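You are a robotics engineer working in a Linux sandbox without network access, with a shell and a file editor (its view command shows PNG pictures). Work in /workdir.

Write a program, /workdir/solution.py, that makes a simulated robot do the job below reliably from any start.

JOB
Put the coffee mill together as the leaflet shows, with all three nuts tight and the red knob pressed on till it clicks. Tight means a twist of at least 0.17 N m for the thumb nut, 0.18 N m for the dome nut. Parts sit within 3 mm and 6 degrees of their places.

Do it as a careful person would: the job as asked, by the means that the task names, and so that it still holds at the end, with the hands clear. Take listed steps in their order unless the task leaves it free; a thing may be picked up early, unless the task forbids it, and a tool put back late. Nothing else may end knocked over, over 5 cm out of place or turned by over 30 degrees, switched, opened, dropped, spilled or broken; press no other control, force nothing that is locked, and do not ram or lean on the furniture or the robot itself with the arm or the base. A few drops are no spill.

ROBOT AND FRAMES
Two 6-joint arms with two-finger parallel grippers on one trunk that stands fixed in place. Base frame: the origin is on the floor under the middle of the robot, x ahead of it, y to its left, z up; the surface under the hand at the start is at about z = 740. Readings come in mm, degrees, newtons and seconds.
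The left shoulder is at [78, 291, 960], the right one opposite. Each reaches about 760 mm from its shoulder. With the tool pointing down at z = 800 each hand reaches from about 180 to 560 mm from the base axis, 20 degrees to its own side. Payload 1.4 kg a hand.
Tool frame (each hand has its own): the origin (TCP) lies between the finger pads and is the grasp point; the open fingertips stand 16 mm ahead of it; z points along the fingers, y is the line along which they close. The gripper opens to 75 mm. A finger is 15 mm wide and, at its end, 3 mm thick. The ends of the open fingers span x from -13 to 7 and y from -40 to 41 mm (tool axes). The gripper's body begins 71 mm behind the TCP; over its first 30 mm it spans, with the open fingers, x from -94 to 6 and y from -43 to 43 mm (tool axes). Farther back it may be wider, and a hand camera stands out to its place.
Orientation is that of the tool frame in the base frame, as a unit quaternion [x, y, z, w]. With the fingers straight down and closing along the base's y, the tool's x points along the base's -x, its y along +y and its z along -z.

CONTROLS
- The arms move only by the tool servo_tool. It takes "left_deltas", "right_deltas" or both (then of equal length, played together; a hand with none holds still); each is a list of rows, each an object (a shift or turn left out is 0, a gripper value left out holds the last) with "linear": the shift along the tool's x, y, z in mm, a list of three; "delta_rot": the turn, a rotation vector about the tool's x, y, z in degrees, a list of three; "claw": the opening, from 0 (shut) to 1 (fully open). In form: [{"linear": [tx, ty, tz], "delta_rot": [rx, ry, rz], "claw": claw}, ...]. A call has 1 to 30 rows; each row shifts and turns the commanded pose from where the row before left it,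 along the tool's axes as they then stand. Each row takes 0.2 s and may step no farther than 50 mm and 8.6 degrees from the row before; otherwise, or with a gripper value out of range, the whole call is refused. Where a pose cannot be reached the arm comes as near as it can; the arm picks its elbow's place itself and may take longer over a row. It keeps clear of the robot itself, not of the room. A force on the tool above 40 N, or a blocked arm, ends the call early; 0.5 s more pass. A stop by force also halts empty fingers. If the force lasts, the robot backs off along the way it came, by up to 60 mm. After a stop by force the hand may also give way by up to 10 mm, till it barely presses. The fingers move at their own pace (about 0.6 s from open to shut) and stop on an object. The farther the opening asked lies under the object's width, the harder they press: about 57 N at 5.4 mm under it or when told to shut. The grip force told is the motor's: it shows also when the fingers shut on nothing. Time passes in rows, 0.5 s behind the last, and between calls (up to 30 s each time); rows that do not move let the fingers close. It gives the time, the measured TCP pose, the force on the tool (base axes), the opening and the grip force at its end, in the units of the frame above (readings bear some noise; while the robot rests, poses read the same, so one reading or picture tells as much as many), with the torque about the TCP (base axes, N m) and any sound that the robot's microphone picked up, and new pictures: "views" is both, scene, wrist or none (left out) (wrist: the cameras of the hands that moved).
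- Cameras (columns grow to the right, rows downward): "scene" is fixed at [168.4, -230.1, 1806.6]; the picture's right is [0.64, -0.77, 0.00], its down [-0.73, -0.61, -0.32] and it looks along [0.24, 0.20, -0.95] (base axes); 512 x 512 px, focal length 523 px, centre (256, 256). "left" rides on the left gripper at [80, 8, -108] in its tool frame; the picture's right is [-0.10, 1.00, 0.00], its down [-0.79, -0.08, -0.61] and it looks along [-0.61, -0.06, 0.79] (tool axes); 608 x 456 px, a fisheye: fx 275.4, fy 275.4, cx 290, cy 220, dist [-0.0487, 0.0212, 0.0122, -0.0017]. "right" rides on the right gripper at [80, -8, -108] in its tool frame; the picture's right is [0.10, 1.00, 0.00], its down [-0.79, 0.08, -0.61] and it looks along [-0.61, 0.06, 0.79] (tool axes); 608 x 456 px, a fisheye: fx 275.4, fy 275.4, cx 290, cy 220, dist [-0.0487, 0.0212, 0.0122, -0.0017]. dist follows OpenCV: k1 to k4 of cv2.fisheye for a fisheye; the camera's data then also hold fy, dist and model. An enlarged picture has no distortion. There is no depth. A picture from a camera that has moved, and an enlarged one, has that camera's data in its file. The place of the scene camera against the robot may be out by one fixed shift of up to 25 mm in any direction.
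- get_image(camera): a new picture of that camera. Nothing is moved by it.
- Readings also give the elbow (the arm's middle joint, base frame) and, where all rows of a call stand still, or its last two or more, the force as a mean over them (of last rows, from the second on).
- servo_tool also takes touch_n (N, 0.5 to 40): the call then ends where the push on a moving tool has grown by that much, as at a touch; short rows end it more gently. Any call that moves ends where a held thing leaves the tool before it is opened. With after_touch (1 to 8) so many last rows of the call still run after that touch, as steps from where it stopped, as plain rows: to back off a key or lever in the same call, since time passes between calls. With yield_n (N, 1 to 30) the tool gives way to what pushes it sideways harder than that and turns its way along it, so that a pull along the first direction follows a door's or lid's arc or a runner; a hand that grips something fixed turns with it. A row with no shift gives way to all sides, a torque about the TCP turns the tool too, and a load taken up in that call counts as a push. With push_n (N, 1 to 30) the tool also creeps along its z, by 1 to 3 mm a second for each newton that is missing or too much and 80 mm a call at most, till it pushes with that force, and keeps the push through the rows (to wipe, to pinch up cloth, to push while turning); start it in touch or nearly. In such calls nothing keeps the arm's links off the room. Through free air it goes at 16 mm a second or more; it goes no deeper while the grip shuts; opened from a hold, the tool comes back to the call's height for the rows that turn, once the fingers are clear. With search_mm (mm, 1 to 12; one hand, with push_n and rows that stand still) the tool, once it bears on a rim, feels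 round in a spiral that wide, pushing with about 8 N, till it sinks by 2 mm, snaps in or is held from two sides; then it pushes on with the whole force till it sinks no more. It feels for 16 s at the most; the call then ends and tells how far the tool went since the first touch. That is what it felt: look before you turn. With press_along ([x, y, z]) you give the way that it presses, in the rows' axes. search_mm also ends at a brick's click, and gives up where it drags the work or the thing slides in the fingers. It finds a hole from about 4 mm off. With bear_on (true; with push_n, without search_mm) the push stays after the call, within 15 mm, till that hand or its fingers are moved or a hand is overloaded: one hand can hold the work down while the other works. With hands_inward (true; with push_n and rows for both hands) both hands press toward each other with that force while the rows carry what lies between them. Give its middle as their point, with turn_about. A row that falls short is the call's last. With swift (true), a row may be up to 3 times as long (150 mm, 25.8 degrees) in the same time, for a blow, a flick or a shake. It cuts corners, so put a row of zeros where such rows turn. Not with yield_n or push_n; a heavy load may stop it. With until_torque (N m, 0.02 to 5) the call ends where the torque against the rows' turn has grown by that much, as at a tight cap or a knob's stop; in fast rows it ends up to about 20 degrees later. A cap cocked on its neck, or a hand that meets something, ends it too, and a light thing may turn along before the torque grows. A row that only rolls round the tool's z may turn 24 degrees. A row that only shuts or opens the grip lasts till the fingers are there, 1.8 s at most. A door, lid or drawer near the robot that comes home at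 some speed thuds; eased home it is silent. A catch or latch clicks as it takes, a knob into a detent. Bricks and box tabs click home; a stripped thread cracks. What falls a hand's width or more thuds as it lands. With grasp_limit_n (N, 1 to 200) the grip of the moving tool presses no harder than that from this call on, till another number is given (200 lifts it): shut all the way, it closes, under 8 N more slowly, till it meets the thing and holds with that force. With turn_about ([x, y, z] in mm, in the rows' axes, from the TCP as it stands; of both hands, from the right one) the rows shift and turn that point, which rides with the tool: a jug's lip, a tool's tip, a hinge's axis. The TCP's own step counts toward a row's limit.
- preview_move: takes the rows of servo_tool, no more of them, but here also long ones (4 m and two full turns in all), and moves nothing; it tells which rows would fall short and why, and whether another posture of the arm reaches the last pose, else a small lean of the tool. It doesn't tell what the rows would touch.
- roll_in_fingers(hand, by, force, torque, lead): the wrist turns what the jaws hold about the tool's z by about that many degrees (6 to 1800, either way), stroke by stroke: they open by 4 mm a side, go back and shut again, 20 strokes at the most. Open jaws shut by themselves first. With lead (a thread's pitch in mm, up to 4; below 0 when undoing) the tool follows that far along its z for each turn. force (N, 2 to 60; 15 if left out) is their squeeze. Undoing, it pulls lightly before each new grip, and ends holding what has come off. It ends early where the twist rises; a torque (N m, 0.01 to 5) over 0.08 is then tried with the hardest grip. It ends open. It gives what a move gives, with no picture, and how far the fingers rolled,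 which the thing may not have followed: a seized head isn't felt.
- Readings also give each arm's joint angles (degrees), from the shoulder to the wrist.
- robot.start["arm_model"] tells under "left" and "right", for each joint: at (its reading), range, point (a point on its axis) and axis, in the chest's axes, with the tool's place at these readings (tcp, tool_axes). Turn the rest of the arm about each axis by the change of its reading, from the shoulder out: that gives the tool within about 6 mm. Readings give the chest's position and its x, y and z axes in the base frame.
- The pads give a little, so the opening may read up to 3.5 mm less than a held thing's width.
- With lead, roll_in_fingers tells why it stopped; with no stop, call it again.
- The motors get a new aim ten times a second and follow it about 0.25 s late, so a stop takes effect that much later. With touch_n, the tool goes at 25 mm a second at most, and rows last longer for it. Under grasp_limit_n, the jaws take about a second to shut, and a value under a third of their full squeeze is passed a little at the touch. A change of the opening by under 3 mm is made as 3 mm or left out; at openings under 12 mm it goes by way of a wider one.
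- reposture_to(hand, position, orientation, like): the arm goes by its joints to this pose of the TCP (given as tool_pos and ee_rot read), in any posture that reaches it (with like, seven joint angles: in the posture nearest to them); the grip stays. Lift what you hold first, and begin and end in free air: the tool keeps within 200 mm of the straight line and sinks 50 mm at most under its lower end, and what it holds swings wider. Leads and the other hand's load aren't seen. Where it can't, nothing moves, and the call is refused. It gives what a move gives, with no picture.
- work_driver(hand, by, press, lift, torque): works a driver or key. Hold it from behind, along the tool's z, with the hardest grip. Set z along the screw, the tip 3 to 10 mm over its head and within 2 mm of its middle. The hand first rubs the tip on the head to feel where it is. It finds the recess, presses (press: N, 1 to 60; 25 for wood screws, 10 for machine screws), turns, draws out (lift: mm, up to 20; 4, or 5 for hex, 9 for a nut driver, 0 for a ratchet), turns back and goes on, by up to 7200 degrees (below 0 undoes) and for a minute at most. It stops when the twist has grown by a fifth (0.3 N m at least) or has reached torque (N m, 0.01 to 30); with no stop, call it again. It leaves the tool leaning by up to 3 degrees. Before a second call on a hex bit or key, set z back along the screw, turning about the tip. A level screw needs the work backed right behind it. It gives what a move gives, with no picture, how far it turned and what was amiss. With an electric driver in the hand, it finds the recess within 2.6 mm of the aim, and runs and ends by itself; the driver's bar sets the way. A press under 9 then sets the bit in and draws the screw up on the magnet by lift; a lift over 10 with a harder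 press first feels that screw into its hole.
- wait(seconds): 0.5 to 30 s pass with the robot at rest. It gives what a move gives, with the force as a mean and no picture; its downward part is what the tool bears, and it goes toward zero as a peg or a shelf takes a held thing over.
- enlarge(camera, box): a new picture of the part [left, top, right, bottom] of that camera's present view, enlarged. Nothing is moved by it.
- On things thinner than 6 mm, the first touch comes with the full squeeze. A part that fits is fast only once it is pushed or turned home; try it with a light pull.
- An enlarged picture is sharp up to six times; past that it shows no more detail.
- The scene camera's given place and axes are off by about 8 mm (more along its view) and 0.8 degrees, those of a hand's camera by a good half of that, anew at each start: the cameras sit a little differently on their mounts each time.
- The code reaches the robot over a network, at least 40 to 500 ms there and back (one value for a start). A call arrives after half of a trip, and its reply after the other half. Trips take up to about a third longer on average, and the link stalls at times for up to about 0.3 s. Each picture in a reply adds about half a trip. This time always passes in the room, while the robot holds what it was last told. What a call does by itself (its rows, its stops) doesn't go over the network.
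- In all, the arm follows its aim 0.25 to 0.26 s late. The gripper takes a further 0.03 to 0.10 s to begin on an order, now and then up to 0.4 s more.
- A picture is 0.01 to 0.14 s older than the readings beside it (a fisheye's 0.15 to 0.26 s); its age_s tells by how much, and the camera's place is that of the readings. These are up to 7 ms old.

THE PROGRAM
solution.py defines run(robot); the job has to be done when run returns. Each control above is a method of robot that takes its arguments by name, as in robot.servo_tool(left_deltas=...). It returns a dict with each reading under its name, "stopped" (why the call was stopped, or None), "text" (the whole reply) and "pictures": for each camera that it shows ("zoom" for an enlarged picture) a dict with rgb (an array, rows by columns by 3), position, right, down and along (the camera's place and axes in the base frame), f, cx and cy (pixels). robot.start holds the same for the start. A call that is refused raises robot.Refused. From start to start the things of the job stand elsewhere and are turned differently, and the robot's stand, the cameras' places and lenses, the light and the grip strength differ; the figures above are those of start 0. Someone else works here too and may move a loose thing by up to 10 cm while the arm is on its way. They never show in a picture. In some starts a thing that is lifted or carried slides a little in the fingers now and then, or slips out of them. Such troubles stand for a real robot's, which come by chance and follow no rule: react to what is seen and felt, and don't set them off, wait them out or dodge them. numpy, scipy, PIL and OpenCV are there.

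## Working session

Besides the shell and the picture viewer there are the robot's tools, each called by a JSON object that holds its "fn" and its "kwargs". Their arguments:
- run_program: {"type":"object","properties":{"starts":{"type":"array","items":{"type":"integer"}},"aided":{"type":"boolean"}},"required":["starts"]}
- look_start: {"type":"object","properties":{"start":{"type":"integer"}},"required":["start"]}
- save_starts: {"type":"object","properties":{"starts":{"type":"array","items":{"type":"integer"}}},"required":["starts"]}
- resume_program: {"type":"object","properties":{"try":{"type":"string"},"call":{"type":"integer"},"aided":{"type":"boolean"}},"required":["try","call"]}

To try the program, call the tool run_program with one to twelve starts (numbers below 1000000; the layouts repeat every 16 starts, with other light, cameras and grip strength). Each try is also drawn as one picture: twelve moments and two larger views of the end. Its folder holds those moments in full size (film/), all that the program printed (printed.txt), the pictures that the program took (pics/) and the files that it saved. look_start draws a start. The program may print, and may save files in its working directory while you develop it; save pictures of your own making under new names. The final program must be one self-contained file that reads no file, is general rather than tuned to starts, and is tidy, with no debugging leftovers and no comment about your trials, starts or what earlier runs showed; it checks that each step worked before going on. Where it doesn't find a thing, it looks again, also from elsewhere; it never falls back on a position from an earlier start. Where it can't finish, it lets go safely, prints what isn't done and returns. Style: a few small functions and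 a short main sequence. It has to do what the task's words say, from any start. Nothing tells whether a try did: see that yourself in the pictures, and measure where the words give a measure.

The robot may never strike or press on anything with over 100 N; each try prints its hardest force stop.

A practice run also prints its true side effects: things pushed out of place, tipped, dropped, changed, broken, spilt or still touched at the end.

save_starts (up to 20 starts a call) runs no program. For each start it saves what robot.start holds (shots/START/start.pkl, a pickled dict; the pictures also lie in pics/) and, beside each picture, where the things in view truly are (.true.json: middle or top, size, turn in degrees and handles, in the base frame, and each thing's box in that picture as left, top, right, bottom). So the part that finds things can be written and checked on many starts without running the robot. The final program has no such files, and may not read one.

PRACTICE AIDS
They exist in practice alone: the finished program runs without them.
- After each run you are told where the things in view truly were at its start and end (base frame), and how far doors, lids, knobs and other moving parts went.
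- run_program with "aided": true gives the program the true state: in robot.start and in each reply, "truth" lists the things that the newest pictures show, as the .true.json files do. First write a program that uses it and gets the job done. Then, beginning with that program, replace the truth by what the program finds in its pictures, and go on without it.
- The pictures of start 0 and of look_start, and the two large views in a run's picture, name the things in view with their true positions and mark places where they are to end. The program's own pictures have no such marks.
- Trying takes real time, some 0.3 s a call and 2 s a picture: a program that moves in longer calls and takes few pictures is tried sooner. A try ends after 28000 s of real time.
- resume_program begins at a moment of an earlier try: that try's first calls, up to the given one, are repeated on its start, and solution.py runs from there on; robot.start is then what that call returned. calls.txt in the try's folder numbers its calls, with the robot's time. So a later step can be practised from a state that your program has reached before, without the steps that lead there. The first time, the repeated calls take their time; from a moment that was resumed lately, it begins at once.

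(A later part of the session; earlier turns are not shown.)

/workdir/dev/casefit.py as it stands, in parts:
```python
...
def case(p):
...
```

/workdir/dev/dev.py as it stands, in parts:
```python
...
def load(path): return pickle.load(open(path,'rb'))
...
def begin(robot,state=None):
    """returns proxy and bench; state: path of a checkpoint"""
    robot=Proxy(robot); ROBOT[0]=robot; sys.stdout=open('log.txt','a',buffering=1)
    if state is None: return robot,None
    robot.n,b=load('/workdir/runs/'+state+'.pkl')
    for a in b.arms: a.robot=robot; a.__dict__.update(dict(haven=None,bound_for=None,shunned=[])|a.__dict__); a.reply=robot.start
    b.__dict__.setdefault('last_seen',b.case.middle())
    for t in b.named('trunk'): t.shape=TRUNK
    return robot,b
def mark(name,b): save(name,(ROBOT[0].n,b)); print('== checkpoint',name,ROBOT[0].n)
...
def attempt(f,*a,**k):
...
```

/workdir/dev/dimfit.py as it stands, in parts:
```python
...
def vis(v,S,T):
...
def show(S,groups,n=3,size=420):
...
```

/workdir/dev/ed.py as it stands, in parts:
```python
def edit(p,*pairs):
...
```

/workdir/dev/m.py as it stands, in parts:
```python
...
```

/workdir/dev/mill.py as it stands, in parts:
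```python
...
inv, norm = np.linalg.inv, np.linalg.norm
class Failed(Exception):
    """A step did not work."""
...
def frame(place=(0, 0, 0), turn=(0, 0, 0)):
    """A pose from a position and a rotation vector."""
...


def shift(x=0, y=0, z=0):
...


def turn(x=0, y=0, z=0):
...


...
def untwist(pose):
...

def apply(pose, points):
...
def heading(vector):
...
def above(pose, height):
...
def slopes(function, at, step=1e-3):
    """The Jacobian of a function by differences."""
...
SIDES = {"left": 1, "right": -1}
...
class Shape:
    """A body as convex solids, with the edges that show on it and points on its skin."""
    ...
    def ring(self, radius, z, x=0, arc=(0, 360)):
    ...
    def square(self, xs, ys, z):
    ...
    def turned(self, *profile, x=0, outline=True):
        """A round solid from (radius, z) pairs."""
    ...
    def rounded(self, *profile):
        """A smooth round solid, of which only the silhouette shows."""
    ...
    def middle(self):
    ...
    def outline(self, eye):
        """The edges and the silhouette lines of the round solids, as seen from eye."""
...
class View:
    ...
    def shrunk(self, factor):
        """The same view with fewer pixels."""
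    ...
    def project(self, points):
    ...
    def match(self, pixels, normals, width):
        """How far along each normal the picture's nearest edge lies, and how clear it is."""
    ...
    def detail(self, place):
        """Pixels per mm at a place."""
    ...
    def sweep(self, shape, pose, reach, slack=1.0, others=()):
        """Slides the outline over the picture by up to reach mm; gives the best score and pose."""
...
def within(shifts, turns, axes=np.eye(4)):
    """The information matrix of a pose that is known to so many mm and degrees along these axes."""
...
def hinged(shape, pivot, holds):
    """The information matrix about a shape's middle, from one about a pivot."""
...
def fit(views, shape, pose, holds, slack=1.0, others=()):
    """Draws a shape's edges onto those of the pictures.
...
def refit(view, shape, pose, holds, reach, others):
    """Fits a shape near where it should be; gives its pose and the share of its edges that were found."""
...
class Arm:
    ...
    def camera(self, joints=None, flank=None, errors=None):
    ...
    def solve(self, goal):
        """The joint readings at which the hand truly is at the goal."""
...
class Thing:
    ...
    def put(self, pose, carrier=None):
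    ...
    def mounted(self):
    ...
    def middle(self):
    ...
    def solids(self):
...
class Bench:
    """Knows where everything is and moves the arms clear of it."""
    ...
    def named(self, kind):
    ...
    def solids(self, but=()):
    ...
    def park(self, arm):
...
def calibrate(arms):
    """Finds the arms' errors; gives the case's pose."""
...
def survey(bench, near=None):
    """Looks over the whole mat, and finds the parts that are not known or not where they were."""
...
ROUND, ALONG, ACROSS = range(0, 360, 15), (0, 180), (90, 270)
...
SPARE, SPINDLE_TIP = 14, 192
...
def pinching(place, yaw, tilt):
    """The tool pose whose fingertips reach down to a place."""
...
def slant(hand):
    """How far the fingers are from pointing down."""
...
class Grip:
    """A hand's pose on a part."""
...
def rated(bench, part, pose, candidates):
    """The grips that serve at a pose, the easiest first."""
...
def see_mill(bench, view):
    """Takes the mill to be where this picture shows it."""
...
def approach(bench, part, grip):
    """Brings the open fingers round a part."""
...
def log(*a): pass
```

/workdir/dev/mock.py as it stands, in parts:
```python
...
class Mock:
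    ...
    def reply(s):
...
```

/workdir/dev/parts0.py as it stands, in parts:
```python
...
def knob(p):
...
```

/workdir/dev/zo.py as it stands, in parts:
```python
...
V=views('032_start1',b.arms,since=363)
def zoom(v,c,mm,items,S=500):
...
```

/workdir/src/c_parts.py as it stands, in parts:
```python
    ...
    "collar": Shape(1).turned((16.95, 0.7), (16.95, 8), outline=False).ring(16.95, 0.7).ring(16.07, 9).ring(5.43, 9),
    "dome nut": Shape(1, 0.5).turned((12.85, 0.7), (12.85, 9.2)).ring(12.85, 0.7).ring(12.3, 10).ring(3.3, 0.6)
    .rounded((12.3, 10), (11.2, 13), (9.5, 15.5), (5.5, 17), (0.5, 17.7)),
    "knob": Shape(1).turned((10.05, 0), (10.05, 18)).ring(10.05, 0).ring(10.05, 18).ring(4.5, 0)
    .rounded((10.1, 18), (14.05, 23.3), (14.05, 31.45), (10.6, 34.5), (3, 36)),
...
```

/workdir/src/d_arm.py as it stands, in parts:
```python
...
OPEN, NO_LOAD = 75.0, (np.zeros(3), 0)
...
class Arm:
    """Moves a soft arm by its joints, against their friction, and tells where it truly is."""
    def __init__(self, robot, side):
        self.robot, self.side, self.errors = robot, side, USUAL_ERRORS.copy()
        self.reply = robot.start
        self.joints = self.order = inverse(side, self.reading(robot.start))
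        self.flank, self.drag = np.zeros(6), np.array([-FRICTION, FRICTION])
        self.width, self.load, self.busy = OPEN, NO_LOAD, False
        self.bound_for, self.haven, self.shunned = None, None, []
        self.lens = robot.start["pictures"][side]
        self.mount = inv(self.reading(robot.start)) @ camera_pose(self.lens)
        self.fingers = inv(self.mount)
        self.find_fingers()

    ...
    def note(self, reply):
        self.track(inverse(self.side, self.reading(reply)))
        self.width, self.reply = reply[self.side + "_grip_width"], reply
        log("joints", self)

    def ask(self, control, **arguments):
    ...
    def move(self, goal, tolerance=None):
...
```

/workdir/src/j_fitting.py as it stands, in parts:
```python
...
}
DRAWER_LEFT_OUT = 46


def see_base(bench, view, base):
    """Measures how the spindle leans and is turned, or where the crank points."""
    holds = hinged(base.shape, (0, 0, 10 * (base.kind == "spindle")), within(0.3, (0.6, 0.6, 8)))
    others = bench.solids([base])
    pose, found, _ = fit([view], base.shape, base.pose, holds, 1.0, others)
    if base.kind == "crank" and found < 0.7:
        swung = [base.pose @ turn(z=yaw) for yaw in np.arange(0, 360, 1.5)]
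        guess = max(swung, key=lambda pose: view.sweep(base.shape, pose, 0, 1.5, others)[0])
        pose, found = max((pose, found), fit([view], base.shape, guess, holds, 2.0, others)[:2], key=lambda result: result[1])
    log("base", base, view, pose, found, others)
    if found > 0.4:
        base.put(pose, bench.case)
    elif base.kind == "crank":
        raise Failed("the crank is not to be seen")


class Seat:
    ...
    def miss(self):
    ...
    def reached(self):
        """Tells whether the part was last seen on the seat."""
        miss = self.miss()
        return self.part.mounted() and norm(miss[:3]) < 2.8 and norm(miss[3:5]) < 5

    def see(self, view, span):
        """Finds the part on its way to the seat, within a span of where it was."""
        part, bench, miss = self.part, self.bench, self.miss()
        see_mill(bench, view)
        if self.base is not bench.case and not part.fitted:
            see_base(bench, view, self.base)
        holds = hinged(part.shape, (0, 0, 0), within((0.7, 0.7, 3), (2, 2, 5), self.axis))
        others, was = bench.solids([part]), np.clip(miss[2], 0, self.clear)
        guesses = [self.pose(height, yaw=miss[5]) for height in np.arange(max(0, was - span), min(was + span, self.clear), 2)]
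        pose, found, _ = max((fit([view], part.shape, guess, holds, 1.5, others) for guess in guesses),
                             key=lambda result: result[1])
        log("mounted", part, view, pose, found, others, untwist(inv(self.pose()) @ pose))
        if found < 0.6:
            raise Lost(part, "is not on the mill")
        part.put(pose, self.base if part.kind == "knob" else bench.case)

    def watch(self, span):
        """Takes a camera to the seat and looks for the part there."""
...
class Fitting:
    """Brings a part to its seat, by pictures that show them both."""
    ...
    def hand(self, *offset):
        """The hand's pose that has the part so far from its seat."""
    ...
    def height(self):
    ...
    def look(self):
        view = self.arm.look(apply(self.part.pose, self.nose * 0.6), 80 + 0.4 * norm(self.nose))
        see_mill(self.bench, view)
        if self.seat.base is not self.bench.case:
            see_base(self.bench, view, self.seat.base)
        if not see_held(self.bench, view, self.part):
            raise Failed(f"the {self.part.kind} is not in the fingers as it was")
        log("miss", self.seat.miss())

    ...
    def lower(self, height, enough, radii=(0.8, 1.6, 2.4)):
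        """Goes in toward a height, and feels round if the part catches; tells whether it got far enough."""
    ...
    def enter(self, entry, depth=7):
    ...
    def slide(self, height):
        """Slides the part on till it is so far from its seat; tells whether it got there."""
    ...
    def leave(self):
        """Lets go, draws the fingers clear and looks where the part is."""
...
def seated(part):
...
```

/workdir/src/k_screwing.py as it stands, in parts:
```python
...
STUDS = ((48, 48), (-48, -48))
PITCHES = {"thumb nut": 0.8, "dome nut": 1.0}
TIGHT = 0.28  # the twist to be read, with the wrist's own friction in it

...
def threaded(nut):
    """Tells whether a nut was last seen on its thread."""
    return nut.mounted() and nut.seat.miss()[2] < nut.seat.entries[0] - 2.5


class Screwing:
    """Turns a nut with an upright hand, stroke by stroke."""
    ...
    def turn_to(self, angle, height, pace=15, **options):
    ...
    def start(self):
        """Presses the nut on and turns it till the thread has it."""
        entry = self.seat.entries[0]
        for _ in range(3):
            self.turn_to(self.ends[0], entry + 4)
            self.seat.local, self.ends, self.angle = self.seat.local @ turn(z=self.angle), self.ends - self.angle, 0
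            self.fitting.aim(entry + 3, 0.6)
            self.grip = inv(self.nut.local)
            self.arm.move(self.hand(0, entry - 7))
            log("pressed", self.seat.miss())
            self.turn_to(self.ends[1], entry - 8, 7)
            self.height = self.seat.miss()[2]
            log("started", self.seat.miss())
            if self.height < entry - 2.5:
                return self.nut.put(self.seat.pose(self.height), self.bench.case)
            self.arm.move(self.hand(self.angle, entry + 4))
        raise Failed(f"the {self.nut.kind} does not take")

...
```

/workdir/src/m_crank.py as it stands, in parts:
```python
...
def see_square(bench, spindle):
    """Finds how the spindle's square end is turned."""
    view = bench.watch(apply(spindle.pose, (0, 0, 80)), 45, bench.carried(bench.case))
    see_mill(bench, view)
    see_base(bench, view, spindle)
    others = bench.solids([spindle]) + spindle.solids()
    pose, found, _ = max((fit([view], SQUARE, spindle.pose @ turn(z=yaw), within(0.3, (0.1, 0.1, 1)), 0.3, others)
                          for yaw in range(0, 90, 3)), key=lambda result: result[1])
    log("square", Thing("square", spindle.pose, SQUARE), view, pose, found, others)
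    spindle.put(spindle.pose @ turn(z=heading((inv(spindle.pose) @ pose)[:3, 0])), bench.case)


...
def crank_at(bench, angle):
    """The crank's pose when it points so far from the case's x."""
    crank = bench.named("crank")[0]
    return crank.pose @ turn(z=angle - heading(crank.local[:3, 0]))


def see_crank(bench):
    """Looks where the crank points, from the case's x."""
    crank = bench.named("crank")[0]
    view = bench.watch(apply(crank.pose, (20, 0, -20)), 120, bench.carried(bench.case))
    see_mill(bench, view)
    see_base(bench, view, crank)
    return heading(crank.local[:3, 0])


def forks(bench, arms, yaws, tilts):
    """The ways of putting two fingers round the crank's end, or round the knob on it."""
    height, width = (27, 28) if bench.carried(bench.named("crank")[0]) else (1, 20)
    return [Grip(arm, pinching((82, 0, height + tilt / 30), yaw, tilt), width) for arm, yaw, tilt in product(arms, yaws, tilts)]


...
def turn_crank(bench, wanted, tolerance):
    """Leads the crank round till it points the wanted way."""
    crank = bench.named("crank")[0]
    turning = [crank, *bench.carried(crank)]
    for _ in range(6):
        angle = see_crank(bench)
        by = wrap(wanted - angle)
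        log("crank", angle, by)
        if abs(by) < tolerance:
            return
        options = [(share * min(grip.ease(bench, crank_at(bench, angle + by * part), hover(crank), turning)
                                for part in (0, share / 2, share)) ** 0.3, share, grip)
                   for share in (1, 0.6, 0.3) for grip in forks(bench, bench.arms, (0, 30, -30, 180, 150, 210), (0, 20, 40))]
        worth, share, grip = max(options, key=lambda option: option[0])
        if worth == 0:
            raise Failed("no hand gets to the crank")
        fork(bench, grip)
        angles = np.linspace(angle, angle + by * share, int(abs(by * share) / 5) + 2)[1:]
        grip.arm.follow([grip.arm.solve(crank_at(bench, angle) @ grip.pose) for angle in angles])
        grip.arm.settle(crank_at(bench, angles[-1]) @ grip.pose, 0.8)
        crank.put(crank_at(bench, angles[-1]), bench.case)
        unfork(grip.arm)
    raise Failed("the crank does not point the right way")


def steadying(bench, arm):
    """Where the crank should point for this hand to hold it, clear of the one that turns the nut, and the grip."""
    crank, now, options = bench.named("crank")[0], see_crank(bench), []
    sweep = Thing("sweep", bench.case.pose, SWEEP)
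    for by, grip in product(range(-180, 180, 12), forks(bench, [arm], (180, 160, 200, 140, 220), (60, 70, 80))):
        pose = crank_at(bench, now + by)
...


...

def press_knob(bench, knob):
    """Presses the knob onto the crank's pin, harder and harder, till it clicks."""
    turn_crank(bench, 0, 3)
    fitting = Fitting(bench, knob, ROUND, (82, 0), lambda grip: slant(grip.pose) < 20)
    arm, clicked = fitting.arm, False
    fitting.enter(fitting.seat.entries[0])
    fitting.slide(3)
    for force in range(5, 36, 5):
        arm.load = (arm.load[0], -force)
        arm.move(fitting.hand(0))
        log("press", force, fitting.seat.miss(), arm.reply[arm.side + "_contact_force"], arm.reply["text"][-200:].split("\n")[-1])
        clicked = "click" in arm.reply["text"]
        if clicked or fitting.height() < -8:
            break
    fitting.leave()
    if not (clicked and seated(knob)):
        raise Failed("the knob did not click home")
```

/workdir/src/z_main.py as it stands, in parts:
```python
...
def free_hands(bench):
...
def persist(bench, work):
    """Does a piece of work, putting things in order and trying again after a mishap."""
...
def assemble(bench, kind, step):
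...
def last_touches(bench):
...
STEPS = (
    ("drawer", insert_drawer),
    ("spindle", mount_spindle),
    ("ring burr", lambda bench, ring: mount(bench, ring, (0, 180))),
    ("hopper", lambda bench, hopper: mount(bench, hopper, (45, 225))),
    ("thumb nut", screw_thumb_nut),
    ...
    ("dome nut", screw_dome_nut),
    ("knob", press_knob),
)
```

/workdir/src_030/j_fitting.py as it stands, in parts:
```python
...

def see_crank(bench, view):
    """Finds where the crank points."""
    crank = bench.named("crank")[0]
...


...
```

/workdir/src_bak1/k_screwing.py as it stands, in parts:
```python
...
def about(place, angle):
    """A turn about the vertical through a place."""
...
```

View /workdir/dev/m.png

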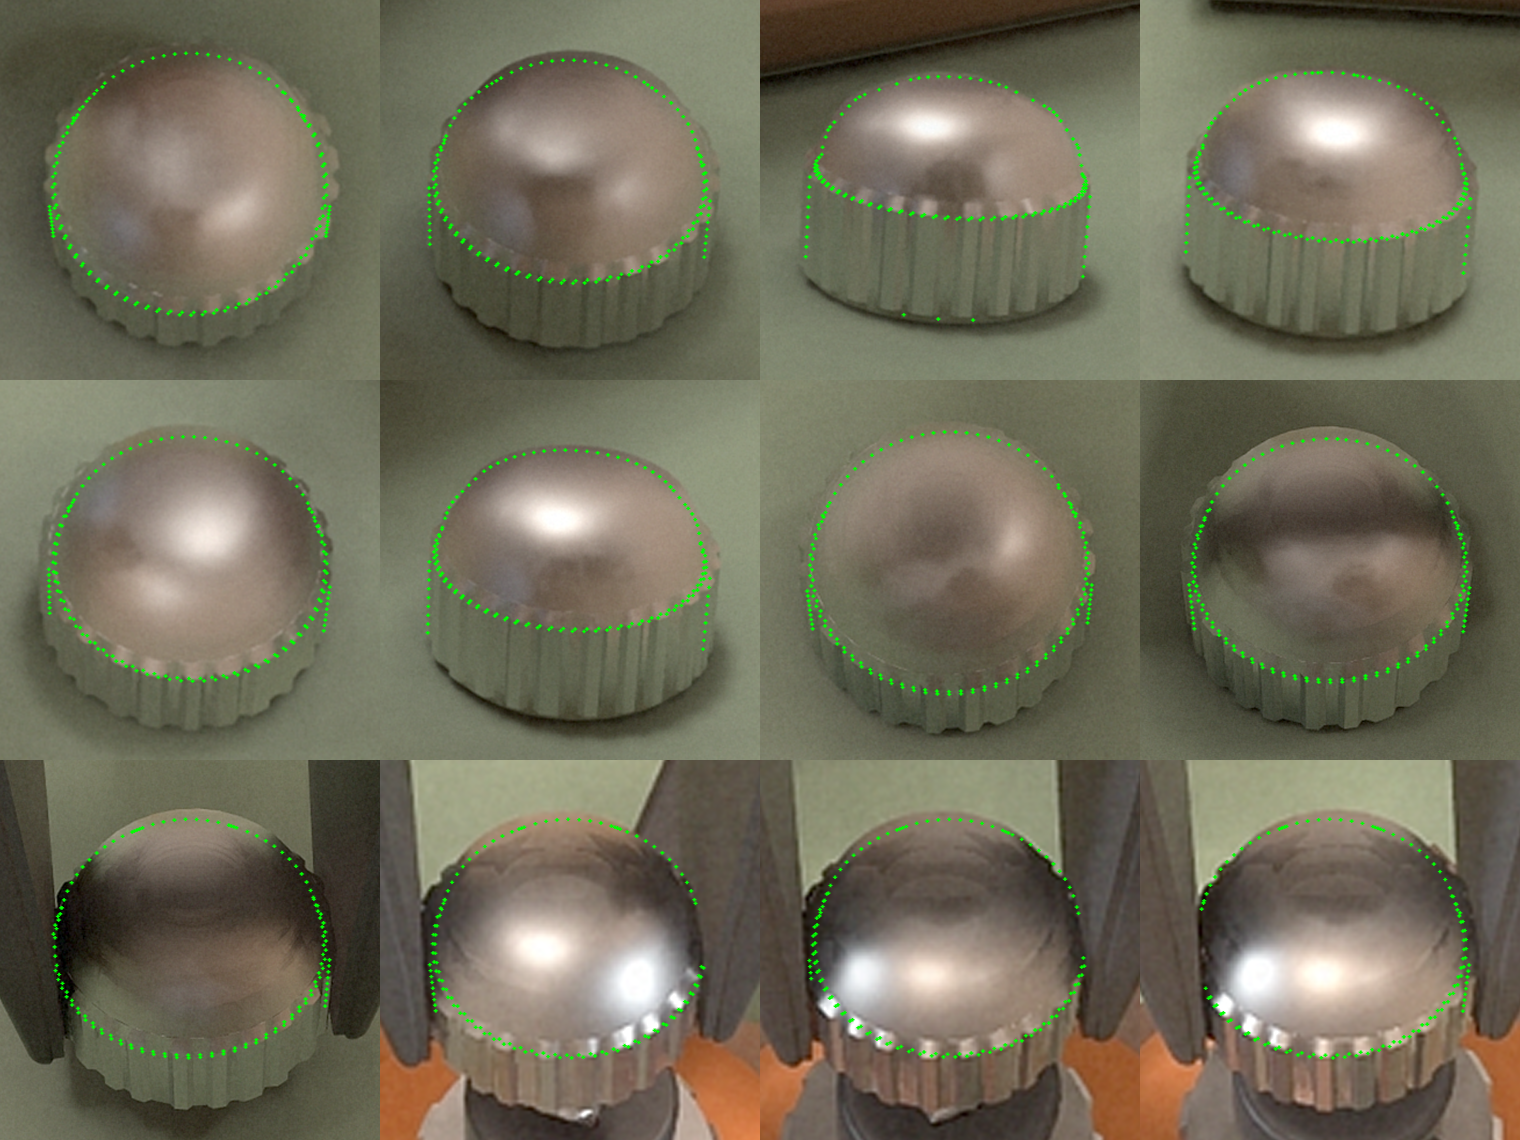

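```bash
cd /workdir/dev; cat > t3.py <<'E'
from t2 import *
from dimfit import vis
def build(p,rough=0.3):
    rb,zb,rt,zt,r0,r1,r2,z3,z4=p
    return Shape(1,rough).turned((rb,zb),(rt,zt)).ring(rb,zb).ring(rt,zt).rounded((r0,10),(r1,13),(r2,15.5),(5.5,z3),(0.5,z4))
p=np.array([12.8,0.5,12.9,9.3,12.1,11.4,9.6,17.2,17.7]); p0=p.copy()
for width in (2.5,2,2,1.5,1.5,1.5,1.5,1.2,1.2):
    S=build(p); Sd=[build(p+.0005*d) for d in np.eye(9)]; H=np.eye(9)/.7**2; g=(p0-p)/.7**2; keep=[]; res=[]
    for it in items:
        v,T=it; v=v.shrunk(round(.6*v.detail(T[:3,3]))/2); P,u,n,idx,N=vis(v,S,T); e,w=v.match(u,n,width); eye=apply(inv(T),v.camera[:3,3])
        J=slopes(lambda x:(v.project(apply(T@frame(x),P))*n).sum(1),np.zeros(3),.01)
        Jp=np.stack([((v.project(apply(T,s.outline(eye)[0][idx]))-u)*n).sum(1)/.0005 if len(s.outline(eye)[0])==N else 0*e for s in Sd],1).clip(-20,20)
        k=w/(1+(e/width)**2)**2/3; A=J.T@(J*k[:,None])+np.diag([.01,.01,1e4]); B=J.T@(Jp*k[:,None]); a=J.T@(k*e)
        H+=Jp.T@(Jp*k[:,None])-B.T@np.linalg.solve(A,B); g+=Jp.T@(k*e)-B.T@np.linalg.solve(A,a); keep.append((it,A,B,a)); res.append((w*(abs(e)<1.5)).mean())
    dp=np.linalg.solve(H,g); p+=dp
    for it,A,B,a in keep: it[1]=it[1]@frame(np.linalg.solve(A,a-B@dp))
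print(p,np.round(res,2))
for S in (SHAPES['dome nut'],build(p,.5),build(p,.3),build(p,.2)):
    R=[]
    for v,T in items:
        r=[refit(v,S,T@shift(*d),within(2,(1.5,1.5,3)),8,[]) for d in ((0,0,0),(1,0,1),(-1,1,-1))]
        R.append([np.mean([x[0][2,3] for x in r])-T[2,3],np.std([x[0][2,3] for x in r]),np.mean([x[1] for x in r])])
    print(np.round(R,2).T)
S=build(p); show([zoom(v,apply(T,(0,0,8)),17,[(S,T,[],(0,255,0))],300) for v,T in items],5,1)
E
python t3.py
```

```text
[12.66  1.06 12.79 10.04 12.76 11.14  9.59 17.2  17.7 ] [0.9  0.98 0.97 0.97 0.92 0.98 0.79 0.9  0.93 0.95 0.96 0.96 0.94 0.96]
[[ 0.43  0.78 -0.29 -0.13  0.49  0.11 -0.98  0.78  0.67  0.72  0.52  0.3   0.83  0.82]
 [ 0.61  0.24  0.04  0.26  0.91  0.1   0.23  0.15  0.11  0.18  0.31  0.51  1.32  1.23]
 [ 0.82  0.87  0.85  0.88  0.84  0.9   0.84  0.82  0.83  0.9   0.86  0.87  0.77  0.77]]
[[-0.84 -0.47 -0.44 -0.29 -0.19 -0.5  -0.21 -0.25 -0.38 -0.25 -0.43 -0.34  0.05 -0.06]
 [ 0.51  0.16  0.05  0.21  0.74  0.05  0.28  0.09  0.06  0.1   0.2   0.19  0.28  0.25]
 [ 0.85  0.95  0.92  0.95  0.91  0.97  0.76  0.87  0.9   0.94  0.95  0.96  0.94  0.94]]
[[-0.6   0.07 -0.37  0.05  0.49 -0.21  0.05  0.04  0.01  0.   -0.09 -0.09  0.38  0.32]
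 [ 0.41  0.11  0.05  0.21  0.57  0.04  0.16  0.04  0.03  0.07  0.14  0.14  0.22  0.21]
 [ 0.87  0.94  0.94  0.94  0.88  0.96  0.79  0.88  0.87  0.94  0.92  0.93  0.9   0.91]]
[[-0.5   0.3  -0.18  0.26  1.12  0.18  0.75  0.26  0.12  0.   -0.09 -0.09  0.38  0.32]
 [ 0.45  0.12  0.03  0.2   0.53  0.03  0.11  0.02  0.04  0.07  0.14  0.14  0.22  0.21]
 [ 0.82  0.9   0.87  0.9   0.85  0.91  0.7   0.85  0.82  0.94  0.92  0.93  0.9   0.91]]
```

View /workdir/dev/m.png

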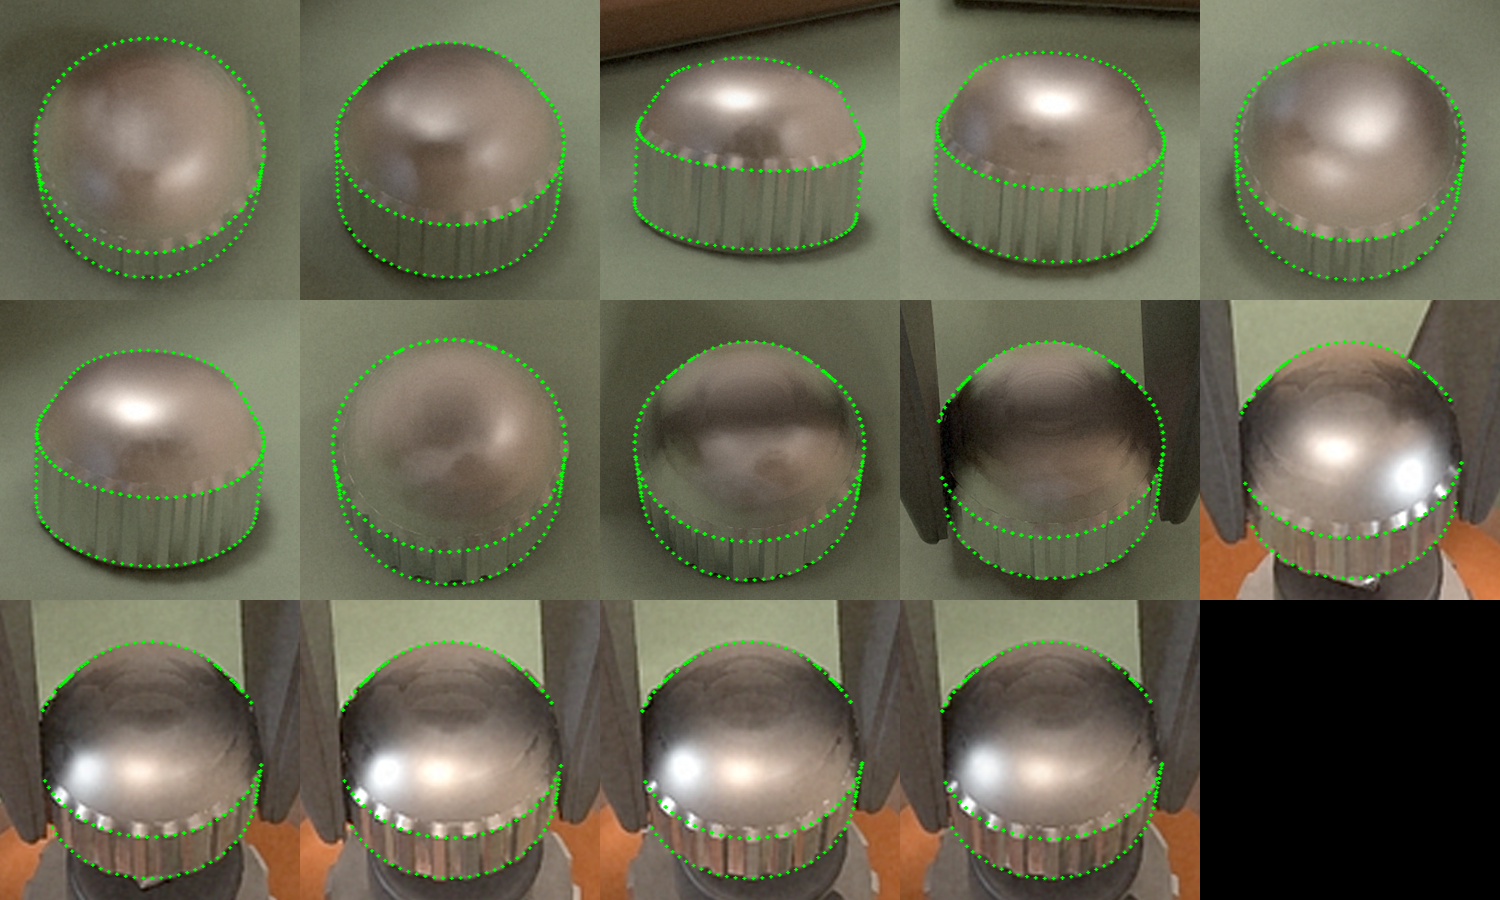

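```bash
cd /workdir; grep -h -E "pressed|started" runs/02*/log.txt runs/03[01]*/log.txt | cut -c1-120 | head -20; cat dev/ed.py; cat dev/mock.py; cat dev/exp_steps.py
```

```text
[360] pressed [ 0.1   0.71  6.04  0.28 -0.25 -0.75]
[361] started [ -0.22   1.13   5.38   0.78   0.05 -74.21]
def edit(p,*pairs):
    p='/workdir/src/'+p; s=open(p).read()
    for a,b in pairs:
        assert s.count(a)==1,(p,a,s.count(a))
        s=s.replace(a,b)
    open(p,'w').write(s)
"""kinematic mock: checks the planning logic on the saved layouts"""
import os; os.environ['OMP_NUM_THREADS']=os.environ['OPENBLAS_NUM_THREADS']='1'
from dev import *
import dev, lay
class Mock:
    def __init__(s,S):
        s.start=load(f'/workdir/shots/{S}/start.pkl'); s.r=dict(s.start); s.r['text']='click'; s.r['stopped']=None; s.t=0; s.expect=0; s.b=None; s.hits=set()
        s.T={k:frame(s.start[k+'_tool_pos'],Rotation.from_quat(s.start[k+'_ee_rot']).as_rotvec(degrees=True)) for k in SIDES}
    def reply(s):
        for k in SIDES:
            T=s.T[k]; a=[a for a in s.b.arms if a.side==k][0]; q=inverse(k,T); T=forward(k,q+a.sag(q+a.sag(q+a.sag(q)))) if a.load[1] else T
            s.r[k+'_tool_pos']=T[:3,3]; s.r[k+'_ee_rot']=Rotation.from_matrix(T[:3,:3]).as_quat(); s.r[k+'_ft_torque']=[0,0,.4]
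        return dict(s.r)
    def reposture_to(s,**k): s.t+=1.5; return s.reply()
    def servo_tool(s,**k):
        s.t+=.7
        for side in SIDES:
            a=[a for a in s.b.arms if a.side==side][0]
            for row in k.get(side+'_deltas',[]):
                s.t+=.2
                if 'claw' in row: s.r[side+'_grip_width']=max(row['claw']*75,s.expect if row['claw']*75<s.expect else 0)
                if 'linear' in row:
                    s.T[side]=s.T[side]@frame(row['linear'],row['delta_rot']); q=inverse(side,s.T[side])
                    if leeway(q)<0: s.hits.add(('LIMIT',side))
                    elif CHECK:
                        q=q+a.sag(q+a.sag(q+a.sag(q))); H=a.hand(q); load=s.b.carried(a); P=apply(H,gripper(round(s.r[side+'_grip_width'])).skin)
                        for t in s.b.things:
                            if t in load: continue
                            g=t.gap(P)
                            if g<-1.5 and not(t.kind in('thumb nut','dome nut','drawer') and t.carrier) and not(t is s.b.case and s.r[side+'_grip_width']>40 and abs(apply(inv(t.pose),H[:3,3])[2]-110)<15): s.hits.add(('hand',t.kind,round(g)))
                            for l in load:
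                                if t.carrier is None and t is not s.b.case and t.gap(apply(H@l.local,l.shape.skin))<0: s.hits.add((l.kind,t.kind))
        return s.reply()
CHECK=len(sys.argv)>2
def layout(S,arms,robot):
    ts=lay.things(S); back={v:k for k,v in NAMES.items()}
    t=[t for t in ts if t['name']=='mill case'][0]; b=Bench(arms,true_pose('case',t)); robot.b=b
    LY=frame((0,0,12.9),(0,78,0))@shift(z=-20)
    for t in ts:
        k=back.get(t['name'])
        if k=='knob': b.things.append(Thing(k,resting(k,(*t['centre'][:2],MAT),t['yaw']+90,78)))
        elif k and k!='case': b.things.append(Thing(k,true_pose(k,t)))
        elif t['name']=='spindle rest': b.things.append(Thing('block',true_pose('b',t)))
    if not b.named('block'): b.things.append(Thing('block',on_mat(535,-128)))
    bx,by=b.named('block')[0].pose[:2,3]; mid=by+150; fx=bx+65
    b.things.append(Thing('leaflet',on_mat(fx,mid+54*(S==2)),Shape().solid([(x,y,z) for x,z in((0,0),(-4,8),(130,268),(195,0)) for y in(-215,215)])))
    b.bounds=np.array([[max(158,fx-400),mid-325],[fx+195,mid+325]])
    b.things.append(Thing('kerb',on_mat(0,mid+325+165),Shape().block((100,800),(-150,150),(0,50))))
    return b
def go(S):
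    mill.FRICTION=np.full(6,.01)
    robot=Mock(S); Arm.find_fingers=lambda s:None
    arms=[Arm(robot,s) for s in SIDES]; b=layout(S,arms,robot)
    def look(s,*a): robot.t+=.5
    Arm.look=look
    for n in('locate','see_mill','see_base','see_square','see_crank','find_case'): setattr(mill,n,lambda *a:None)
    mill.see_held=lambda *a:1; mill.drawer_out=lambda *a:0
    def check(s): s.part.put(s.hand(0)@s.part.local if 0 else s.part.pose,b.case); return s.miss()*0 if s.part.kind!='drawer' else s.miss()
    Fitting.check=check
    def see_nut(s): s.nut.put(above(s.fitting.base.pose@s.fitting.seat,s.height),b.case)
    Screwing.see_nut=see_nut
    def take_(bench,part,grip): robot.expect=0; grip.arm.jaws(grip.opening); robot.expect=grip.width; take(bench,part,grip)
    mill.take=take_
    if not hasattr(Fitting,'hand0'):
        Fitting.hand0=Fitting.hand; Fitting.hand=lambda s,h,*a,**k: s.hand0(max(h,0),*a,**k)
    out=[]
    def lg(tag,*a):
        if tag=='stand': out.append(f'STAND{np.round(a[0]).astype(int)}{a[1]:.0f}{"=" if a[2] else ""}{a[3]}')
        if tag=='carry': out.append(f'carry:{a[0]}/{a[1][0]}{a[2]:.0f}>{a[3]:.0f}@{np.round(a[4][:2]).astype(int)}')
        if tag=='fetch': out.append(f'{a[0][:5]}/{a[1][0]}{a[2]:.0f}')
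        if tag=='skim': out.append(f'skim/{a[0][0]}{a[2]:.0f}x{a[1]}')
        if tag=='push': out.append(f'push/{a[0][0]}{a[1]:.0f}^{a[2]:.0f}')
        if tag=='ends': out.append(f'<{a[0][0]-a[0][1]}>')
        if tag=='route' and a[2]<3: out.append(f'route!{a[2]:.0f}')
    mill.log=lg; t0=time.process_time()
    for a in arms: a.follow(swing(a.joints,lookout(a)))
    for kind,step in mill.STEPS[:int(os.environ.get('N',99))]:
        parts=[p for p in b.loose() if p.kind==kind]
        if not parts: out.append('no '+kind); continue
        try: step(b,parts[0])
        except Failed as e: out.append('!!'+str(e)+str([f.name for f in traceback.extract_tb(e.__traceback__)][1:])); break
        if robot.hits: out.append('HIT'+str(sorted(robot.hits))); robot.hits=set()
    print(S,' '.join(out),f'| sim {robot.t:.0f} cpu {time.process_time()-t0:.0f}',flush=True)
if __name__=='__main__':
    for S in eval(sys.argv[1]): go(S)
import sys; sys.path.insert(0,'/workdir/dev')
from dev import *
_see=Screwing.see_nut
def see_nut(s):
    _see(s)
    if s.nut.kind=='dome nut': log('crank yaw',see_crank(s.bench,s.arm.look(s.nut.middle(),130)))
Screwing.see_nut=see_nut
def go(robot):
    arms=[Arm(robot,s) for s in SIDES]
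    b=Bench(arms,calibrate(arms)); survey(b); mark('survey',b)
    say('missing',missing(b))
    for k,(kind,step) in enumerate(STEPS):
        if START in(6,11,1) and kind in('drawer','thumb nut'): continue
        for again in range(2):
            part=min((p for p in b.loose() if p.kind==kind),key=lambda p:p.pose[0,3])
            try: step(b,part); break
            except Lost as e:
                if again or any(b.carried(a) for a in arms) or e.part.carrier or e.part is b.case: raise
                print('!!',e); e.part.carrier is None and b.things.remove(e.part); [a.jaws(OPEN) for a in arms]; survey(b,e.part.middle())
            except Failed as e:
                if kind!='dome nut': raise
                print('!!',traceback.format_exc())
                for a in arms:
                    a.jaws(45); [t.put(t.pose,b.case) for t in b.carried(a)]; b.park(a)
                break
        mark(f'{k}',b); print('clock',arms[0].reply.get('clock'),arms[1].reply.get('clock'))
    for a in arms: b.park(a)
def run(robot):
    robot,b=begin(robot)
    attempt(go,robot)
```

```bash
cd /workdir/dev; cat > t.py <<'E'
from ed import edit
edit('c_parts.py',('''    "dome nut": Shape(1, 0.5).turned((12.85, 0.7), (12.85, 9.2)).ring(12.85, 0.7).ring(12.3, 10).ring(3.3, 0.6)
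    .rounded((12.3, 10), (11.2, 13), (9.5, 15.5), (5.5, 17), (0.5, 17.7)),
''','''    "dome nut": Shape(1, 0.35).turned((11.3, 0), (12.66, 1.06), (12.79, 10)).ring(12.66, 1.06).ring(12.79, 10).ring(3.3, 0)
    .rounded((12.76, 10), (9.65, 15.5), (5.5, 17.2), (0.5, 17.7)),
'''))
edit('d_arm.py',("        self.bound_for, self.haven, self.shunned = None, None, []\n","        self.bound_for, self.haven, self.shunned, self.clicks = None, None, [], 0\n"),
 ('''        self.width, self.reply = reply[self.side + "_grip_width"], reply
''','''        self.width, self.reply = reply[self.side + "_grip_width"], reply
        self.clicks += "click" in reply["text"]
'''))
edit('j_fitting.py',('''def see_base(bench, view, base):
    """Measures how the spindle leans and is turned, or where the crank points."""
    holds = hinged(base.shape, (0, 0, 10 * (base.kind == "spindle")), within(0.3, (0.6, 0.6, 8)))
    others = bench.solids([base])
    pose, found, _ = fit([view], base.shape, base.pose, holds, 1.0, others)
    if base.kind == "crank" and found < 0.7:
        swung = [base.pose @ turn(z=yaw) for yaw in np.arange(0, 360, 1.5)]
        guess = max(swung, key=lambda pose: view.sweep(base.shape, pose, 0, 1.5, others)[0])
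        pose, found = max((pose, found), fit([view], base.shape, guess, holds, 2.0, others)[:2], key=lambda result: result[1])
    log("base", base, view, pose, found, others)
    if found > 0.4:
        base.put(pose, bench.case)
    elif base.kind == "crank":
        raise Failed("the crank is not to be seen")
''','''def drooping(pose):
    """The ways a crank can hang on its square."""
    return [pose @ about(HUB, (0, droop, 0)) for droop in (0, 3, 6)]


def see_crank(bench, view):
    """Measures where the crank points and how it hangs, and by its hub where the spindle is."""
    crank, spindle = bench.named("crank")[0], bench.named("spindle")[0]
    others, holds = bench.solids([crank]), hinged(crank.shape, HUB, within(0.5, (1, 2, 8)))

    def poses(angle):
        return drooping(bench.case.pose @ frame((0, 0, 172), (0, 0, angle)))

    def fitted(angle):
        return max((fit([view], crank.shape, pose, holds, 1.5, others)[:2] for pose in poses(angle)), key=lambda result: result[1])

    pose, found = fitted(heading(crank.local[:3, 0]))
    if found < 0.7:
        angle = max(np.arange(0, 360, 1.5), key=lambda angle: view.sweep(crank.shape, poses(angle)[1], 0, 2.5, others)[0])
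        pose, found = max((pose, found), fitted(angle), key=lambda result: result[1])
    log("base", crank, view, pose, found, others, untwist(inv(poses(heading((inv(bench.case.pose) @ pose)[:3, 0]))[0]) @ pose), heading((inv(bench.case.pose) @ pose)[:3, 0]))
    if found < 0.4:
        raise Failed("the crank is not to be seen")
    crank.put(pose, bench.case)
    spindle.local = shift(*apply(crank.local, HUB)[:2], 79)


def see_spindle(bench, view):
    """Measures how the spindle leans."""
    if bench.named("crank") and bench.named("crank")[0].fitted:
        return see_crank(bench, view)
    spindle = bench.named("spindle")[0]
    others, holds = bench.solids([spindle]), hinged(spindle.shape, (0, 0, 10), within(0.3, (0.6, 0.6, 8)))
    pose, found, _ = fit([view], spindle.shape, spindle.pose, holds, 1.0, others)
    log("base", spindle, view, pose, found, others)
    if found > 0.4:
        spindle.put(pose, bench.case)
'''),
('DRAWER_LEFT_OUT = 46\n','DRAWER_LEFT_OUT, HUB = 46, (0, 0, 5.3)\n'),
('norm(miss[3:5]) < 5','norm(miss[3:5]) < 9'),
('''            see_base(bench, view, self.base)
        holds''','''            see_spindle(bench, view)
        holds'''),
('''        pose, found, _ = max((fit([view], part.shape, guess, holds, 1.5, others) for guess in guesses),''',
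'''        if part.kind == "crank":
            guesses = [pose for guess in guesses for pose in drooping(guess)[::2]]
        pose, found, _ = max((fit([view], part.shape, guess, holds, 1.5, others) for guess in guesses),'''),
('see_base(self.bench, view, self.seat.base)','see_spindle(self.bench, view)'))
edit('m_crank.py',('    see_base(bench, view, spindle)\n','    see_spindle(bench, view)\n'),
('return crank.pose @ turn(z=angle - heading(crank.local[:3, 0]))','return bench.case.pose @ turn(z=angle - heading(crank.local[:3, 0])) @ crank.local'),
('def see_crank(bench):','def watch_crank(bench):'),
('''    see_base(bench, view, crank)
    return''','''    see_crank(bench, view)
    return'''),
('''    see_base(bench, view, crank)
    arm.move''','''    see_crank(bench, view)
    arm.move'''),
('angle = see_crank(bench)','angle = watch_crank(bench)'),
('see_crank(bench), []','watch_crank(bench), []'),
('''    return [Grip(arm, pinching((82, 0, height + tilt / 30), yaw, tilt), width) for arm, yaw, tilt in product(arms, yaws, tilts)]''',
'''    return [Grip(arm, pinching((82, 0, height + tilt / 30), yaw, tilt) @ shift(z=tilt / 20), width)
            for arm, yaw, tilt in product(arms, yaws, tilts)]'''),
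('''def press_knob(bench, knob):
    """Presses the knob onto the crank's pin, harder and harder, till it clicks."""
    turn_crank(bench, 0, 3)
    fitting = Fitting(bench, knob, ROUND, (82, 0), lambda grip: slant(grip.pose) < 20)
    arm, clicked = fitting.arm, False
    fitting.enter(fitting.seat.entries[0])
    fitting.slide(3)
    for force in range(5, 36, 5):
        arm.load = (arm.load[0], -force)
        arm.move(fitting.hand(0))
        log("press", force, fitting.seat.miss(), arm.reply[arm.side + "_contact_force"], arm.reply["text"][-200:].split("\\n")[-1])
        clicked = "click" in arm.reply["text"]
        if clicked or fitting.height() < -8:
            break
    fitting.leave()
    if not (clicked and seated(knob)):
        raise Failed("the knob did not click home")
''','''def press_knob(bench, knob):
    """Presses on the knob with the fingertips, harder and harder, till it clicks."""
    tips = [Grip(arm, pinching((0, 0, 35.5), yaw, tilt), 7 - SPARE) for arm, yaw, tilt in product(bench.arms, ROUND, (0, 10, 20))]
    pairs = rated(bench, knob, knob.pose, tips)
    if not pairs:
        raise Failed("no hand gets to the knob")
    arm, on_top = pairs[0][1].arm, pairs[0][1].pose
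    approach(bench, knob, pairs[0][1])
    try:
        for force in range(6, 43, 4):
            if not arm.clicks:
                arm.load = ((0, 0, 16), -force)
                arm.move(knob.seat.pose() @ on_top)
                log("press", force, untwist(inv(knob.seat.pose()) @ arm.pose @ inv(on_top)), arm.reply[arm.side + "_contact_force"], arm.clicks)
    finally:
        arm.load = NO_LOAD
    arm.move(above(arm.pose, 30))


def mount_knob(bench, knob):
    if not knob.mounted():
        turn_crank(bench, 0, 3)
        fitting = Fitting(bench, knob, ROUND, (82, 0), lambda grip: slant(grip.pose) < 30)
        for arm in bench.arms:
            arm.clicks = 0
        fitting.enter(fitting.seat.entries[0])
        fitting.slide(3)
        fitting.leave()
    if not any(arm.clicks for arm in bench.arms):
        press_knob(bench, knob)
    knob.seat.watch(8)
    if not (any(arm.clicks for arm in bench.arms) and seated(knob)):
        raise Failed("the knob did not click home")
'''))
edit('k_screwing.py',('PITCHES = {"thumb nut": 0.8, "dome nut": 1.0}\n','PITCHES, LEAD_INS = {"thumb nut": 0.8, "dome nut": 1.0}, {"thumb nut": 2.5, "dome nut": 1.3}\n'),
('nut.seat.entries[0] - 2.5','nut.seat.entries[0] - LEAD_INS[nut.kind]'),
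('''        entry = self.seat.entries[0]
        for _ in range(3):''','''        entry, lead_in = self.seat.entries[0], LEAD_INS[self.nut.kind]
        for _ in range(3):'''),
('''            self.arm.move(self.hand(0, entry - 7))
            log("pressed", self.seat.miss())
            self.turn_to(self.ends[1], entry - 8, 7)
''','''            self.fitting.lower(entry - lead_in - 3.5, entry - lead_in)
            self.turn_to(self.ends[1], entry - lead_in - 5, 7)
'''),
('if self.height < entry - 2.5:','if self.height < entry - lead_in:'))
edit('z_main.py',('("knob", press_knob),\n)','''("knob", mount_knob),
)


def leave_off(bench):
    """Sets down whatever is still held, and takes the hands clear."""
    persist(bench, lambda: free_hands(bench))
    for arm in bench.arms:
        persist(bench, lambda: bench.park(arm))


def run(robot):
    arms, bench = [Arm(robot, side) for side in SIDES], None
    to_do = [kind for kind, _ in STEPS] + ["last check"]
    try:
        bench = Bench(arms, calibrate(arms))
        persist(bench, lambda: survey(bench))
        for kind, step in STEPS:
            persist(bench, lambda: assemble(bench, kind, step))
            log("done", kind, bench)
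            to_do.pop(0)
        persist(bench, lambda: last_touches(bench))
        print("The mill is together.")
    except Failed as mishap:
        print(f"Stopped, as {mishap}. Not done: {', '.join(to_do)}.")
    if bench:
        leave_off(bench)
'''))
E
python t.py; python build.py; grep -n "see_base" ../src/*.py; sed -i "s/dict(haven=None,bound_for=None,shunned=\[\])/dict(haven=None,bound_for=None,shunned=[],clicks=0)/" dev.py
cat > ../solution.py <<'E'
import sys; sys.path.insert(0,'/workdir/dev')
from dev import *
_see=Screwing.see_nut
def see_nut(s):
    _see(s)
    if s.nut.kind=='dome nut': see_crank(s.bench,s.arm.look(s.nut.middle(),130))
Screwing.see_nut=see_nut
_note=Arm.note
def note(s,r):
    _note(s,r)
    if 'click' in r['text'] or 'sound' in r['text']: print('SOUND',[(k,v) for k,v in r.items() if 'ound' in k],r['text'][-300:])
Arm.note=note
def go(b):
    assemble(b,'dome nut',screw_dome_nut); mark('10',b)
    assemble(b,'knob',mount_knob); mark('11',b)
    turn_crank(b,0,1.2)
    for a in b.arms: b.park(a)
def run(robot):
    robot,b=begin(robot,'030_start1/9')
    attempt(go,b)
E
cat > t.py <<'E'
from zo import *
import dev; mill.log=dev._log
print([(t.kind,t.fitted) for t in b.things])
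for k in (364,366,371,383,400,408,420,422,430,441): v=V[k]; see_mill(b,v); see_spindle(b,v)
E
python t.py | grep -v mill | cut -c1-220
```

```text
[('case', False), ('trunk', False), ('leaflet', False), ('kerb', False), ('block', False), ('knob', False), ('collar', True), ('thumb nut', False), ('crank', True), ('thumb nut', False), ('dome nut', False), ('drawer', F
[0] base crank #2 found 0.83 moved [ 0.8  0.3 -2.5 -1.7  4.6  0.2] at [292.3  62.4 911.5] lean 5.7 [ 0.01 -0.34  0.01  0.07  5.83 -0.  ] -57.53883337152514
[0] base crank #4 found 0.81 moved [ 0.2 -0.1 -0.3 -0.   0.4 -0. ] at [292.2  62.7 911.2] lean 6.0 [ 0.09 -0.38 -0.06  0.03  6.19 -0.  ] -57.58084959634197
[0] base crank #6 found 0.85 moved [-0.4  0.3  0.5 -0.2 -0.6  0.2] at [292.3  64.  912. ] lean 5.6 [-0.14 -0.33  0.09 -0.12  5.6   0.01] -57.32906459937479
[0] base crank #8 found 0.89 moved [-14.2  31.5  -1.3  -4.4   0.   49.1] at [291.9  63.9 911.9] lean 5.9 [-0.16 -0.19  0.08  0.25  5.54 -0.01] -7.970759815873963
[0] base crank #10 found 0.71 moved [ 0.1  0.4 -0.5 -0.2  0.9  0.3] at [290.3  62.4 911.8] lean 6.6 [-0.21 -0.08  0.23  0.04  6.44 -0.  ] -7.70005920145708
[0] base crank #12 found 0.72 moved [-0.4 -0.3  0.3  0.1 -0.3 -0.4] at [291.7  64.3 912.5] lean 6.1 [-0.52 -0.11  0.34  0.05  6.14 -0.  ] -8.128688852018652
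[0] base crank #14 found 0.84 moved [ 0.3  0.8  0.4  0.1 -0.5  0.2] at [291.2  62.1 911.1] lean 6.1 [-0.09  0.61  0.32  0.18  5.63 -0.01] -7.917164883840436
[0] base crank #16 found 0.82 moved [-0.2 -0.2 -0.1 -0.1  0.   0.1] at [291.   62.1 911.8] lean 6.0 [-0.26  0.24  0.27  0.08  5.66 -0.  ] -7.77212704707142
[0] base crank #18 found 0.76 moved [ 0.5  2.2  0.3  0.2 -0.4  2.1] at [291.8  61.7 911.6] lean 5.5 [ 0.43  0.96  0.23  0.5   5.23 -0.02] -5.662693488236505
[0] base crank #20 found 0.82 moved [-0.5  0.1 -0.1 -0.1  0.3 -0. ] at [291.8  62.4 912. ] lean 5.8 [-0.08  1.08  0.42  0.36  5.57 -0.02] -5.689710439831311
```

{"fn": "resume_program", "kwargs": {"try": "030_start1", "call": 362}}

```text
start 1: the program ran to its end; ended at 1079 s after 92 calls; force stops 0; side effects: none; picture: runs/033_start1/film.png
truly, at the start (base frame, mm): mill case middle [319.0, 115.0, 796.0], turned -81.0 degrees; grounds drawer middle [330.0, 313.0, 763.0], turned -96.0 degrees; burr spindle middle [548.0, 118.0, 797.0], turned 72.0 degrees; ring burr middle [544.0, 227.0, 751.0], turned -1.0 degrees; copper hopper middle [464.0, 206.0, 763.0], turned -92.0 degrees; bearing bush middle [454.0, -114.0, 754.0], turned 99.0 degrees; hopper lid middle [583.0, 348.0, 747.0], turned -89.0 degrees; notched collar middle [546.0, -205.0, 744.0], turned 73.0 degrees; mill crank middle [320.0, -211.0, 753.0], turned -143.0 degrees; thumb nut middle [476.0, 11.0, 747.0], turned -40.0 degrees; thumb nut middle [397.0, -158.0, 747.0], turned -83.0 degrees; dome nut middle [357.0, -80.0, 749.0], turned -8.0 degrees; crank knob middle [484.0, -215.0, 753.0], turned 119.0 degrees; spindle rest middle [535.0, -78.0, 750.0], turned 90.0 degrees; dark bar middle [302.0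, 535.0, 748.0], turned -90.0 degrees; dark bar middle [252.0, 535.0, 748.0], turned -90.0 degrees
truly, at the end (base frame, mm): mill case middle [295.0, 62.0, 796.0], turned -82.0 degrees; grounds drawer middle [330.0, 313.0, 763.0], turned -96.0 degrees; burr spindle middle [294.0, 61.0, 875.0], turned 72.0 degrees; copper hopper middle [294.0, 61.0, 863.0], turned 143.0 degrees; hopper lid middle [293.0, 61.0, 893.0], turned -124.0 degrees; notched collar middle [294.0, 61.0, 905.0], turned 158.0 degrees; mill crank middle [285.0, 21.0, 924.0], turned -104.0 degrees; thumb nut middle [476.0, 11.0, 747.0], turned -40.0 degrees; thumb nut middle [397.0, -158.0, 747.0], turned -83.0 degrees; dome nut middle [294.0, 61.0, 933.0], turned -178.0 degrees; crank knob middle [484.0, -215.0, 753.0], turned 119.0 degrees; spindle rest middle [535.0, -78.0, 750.0], turned 90.0 degrees; coffee mill leaflet middle [697.0, 72.0, 873.0], turned -90.0 degrees
!! 454 Lost('the dome nut is not on its thread')
```

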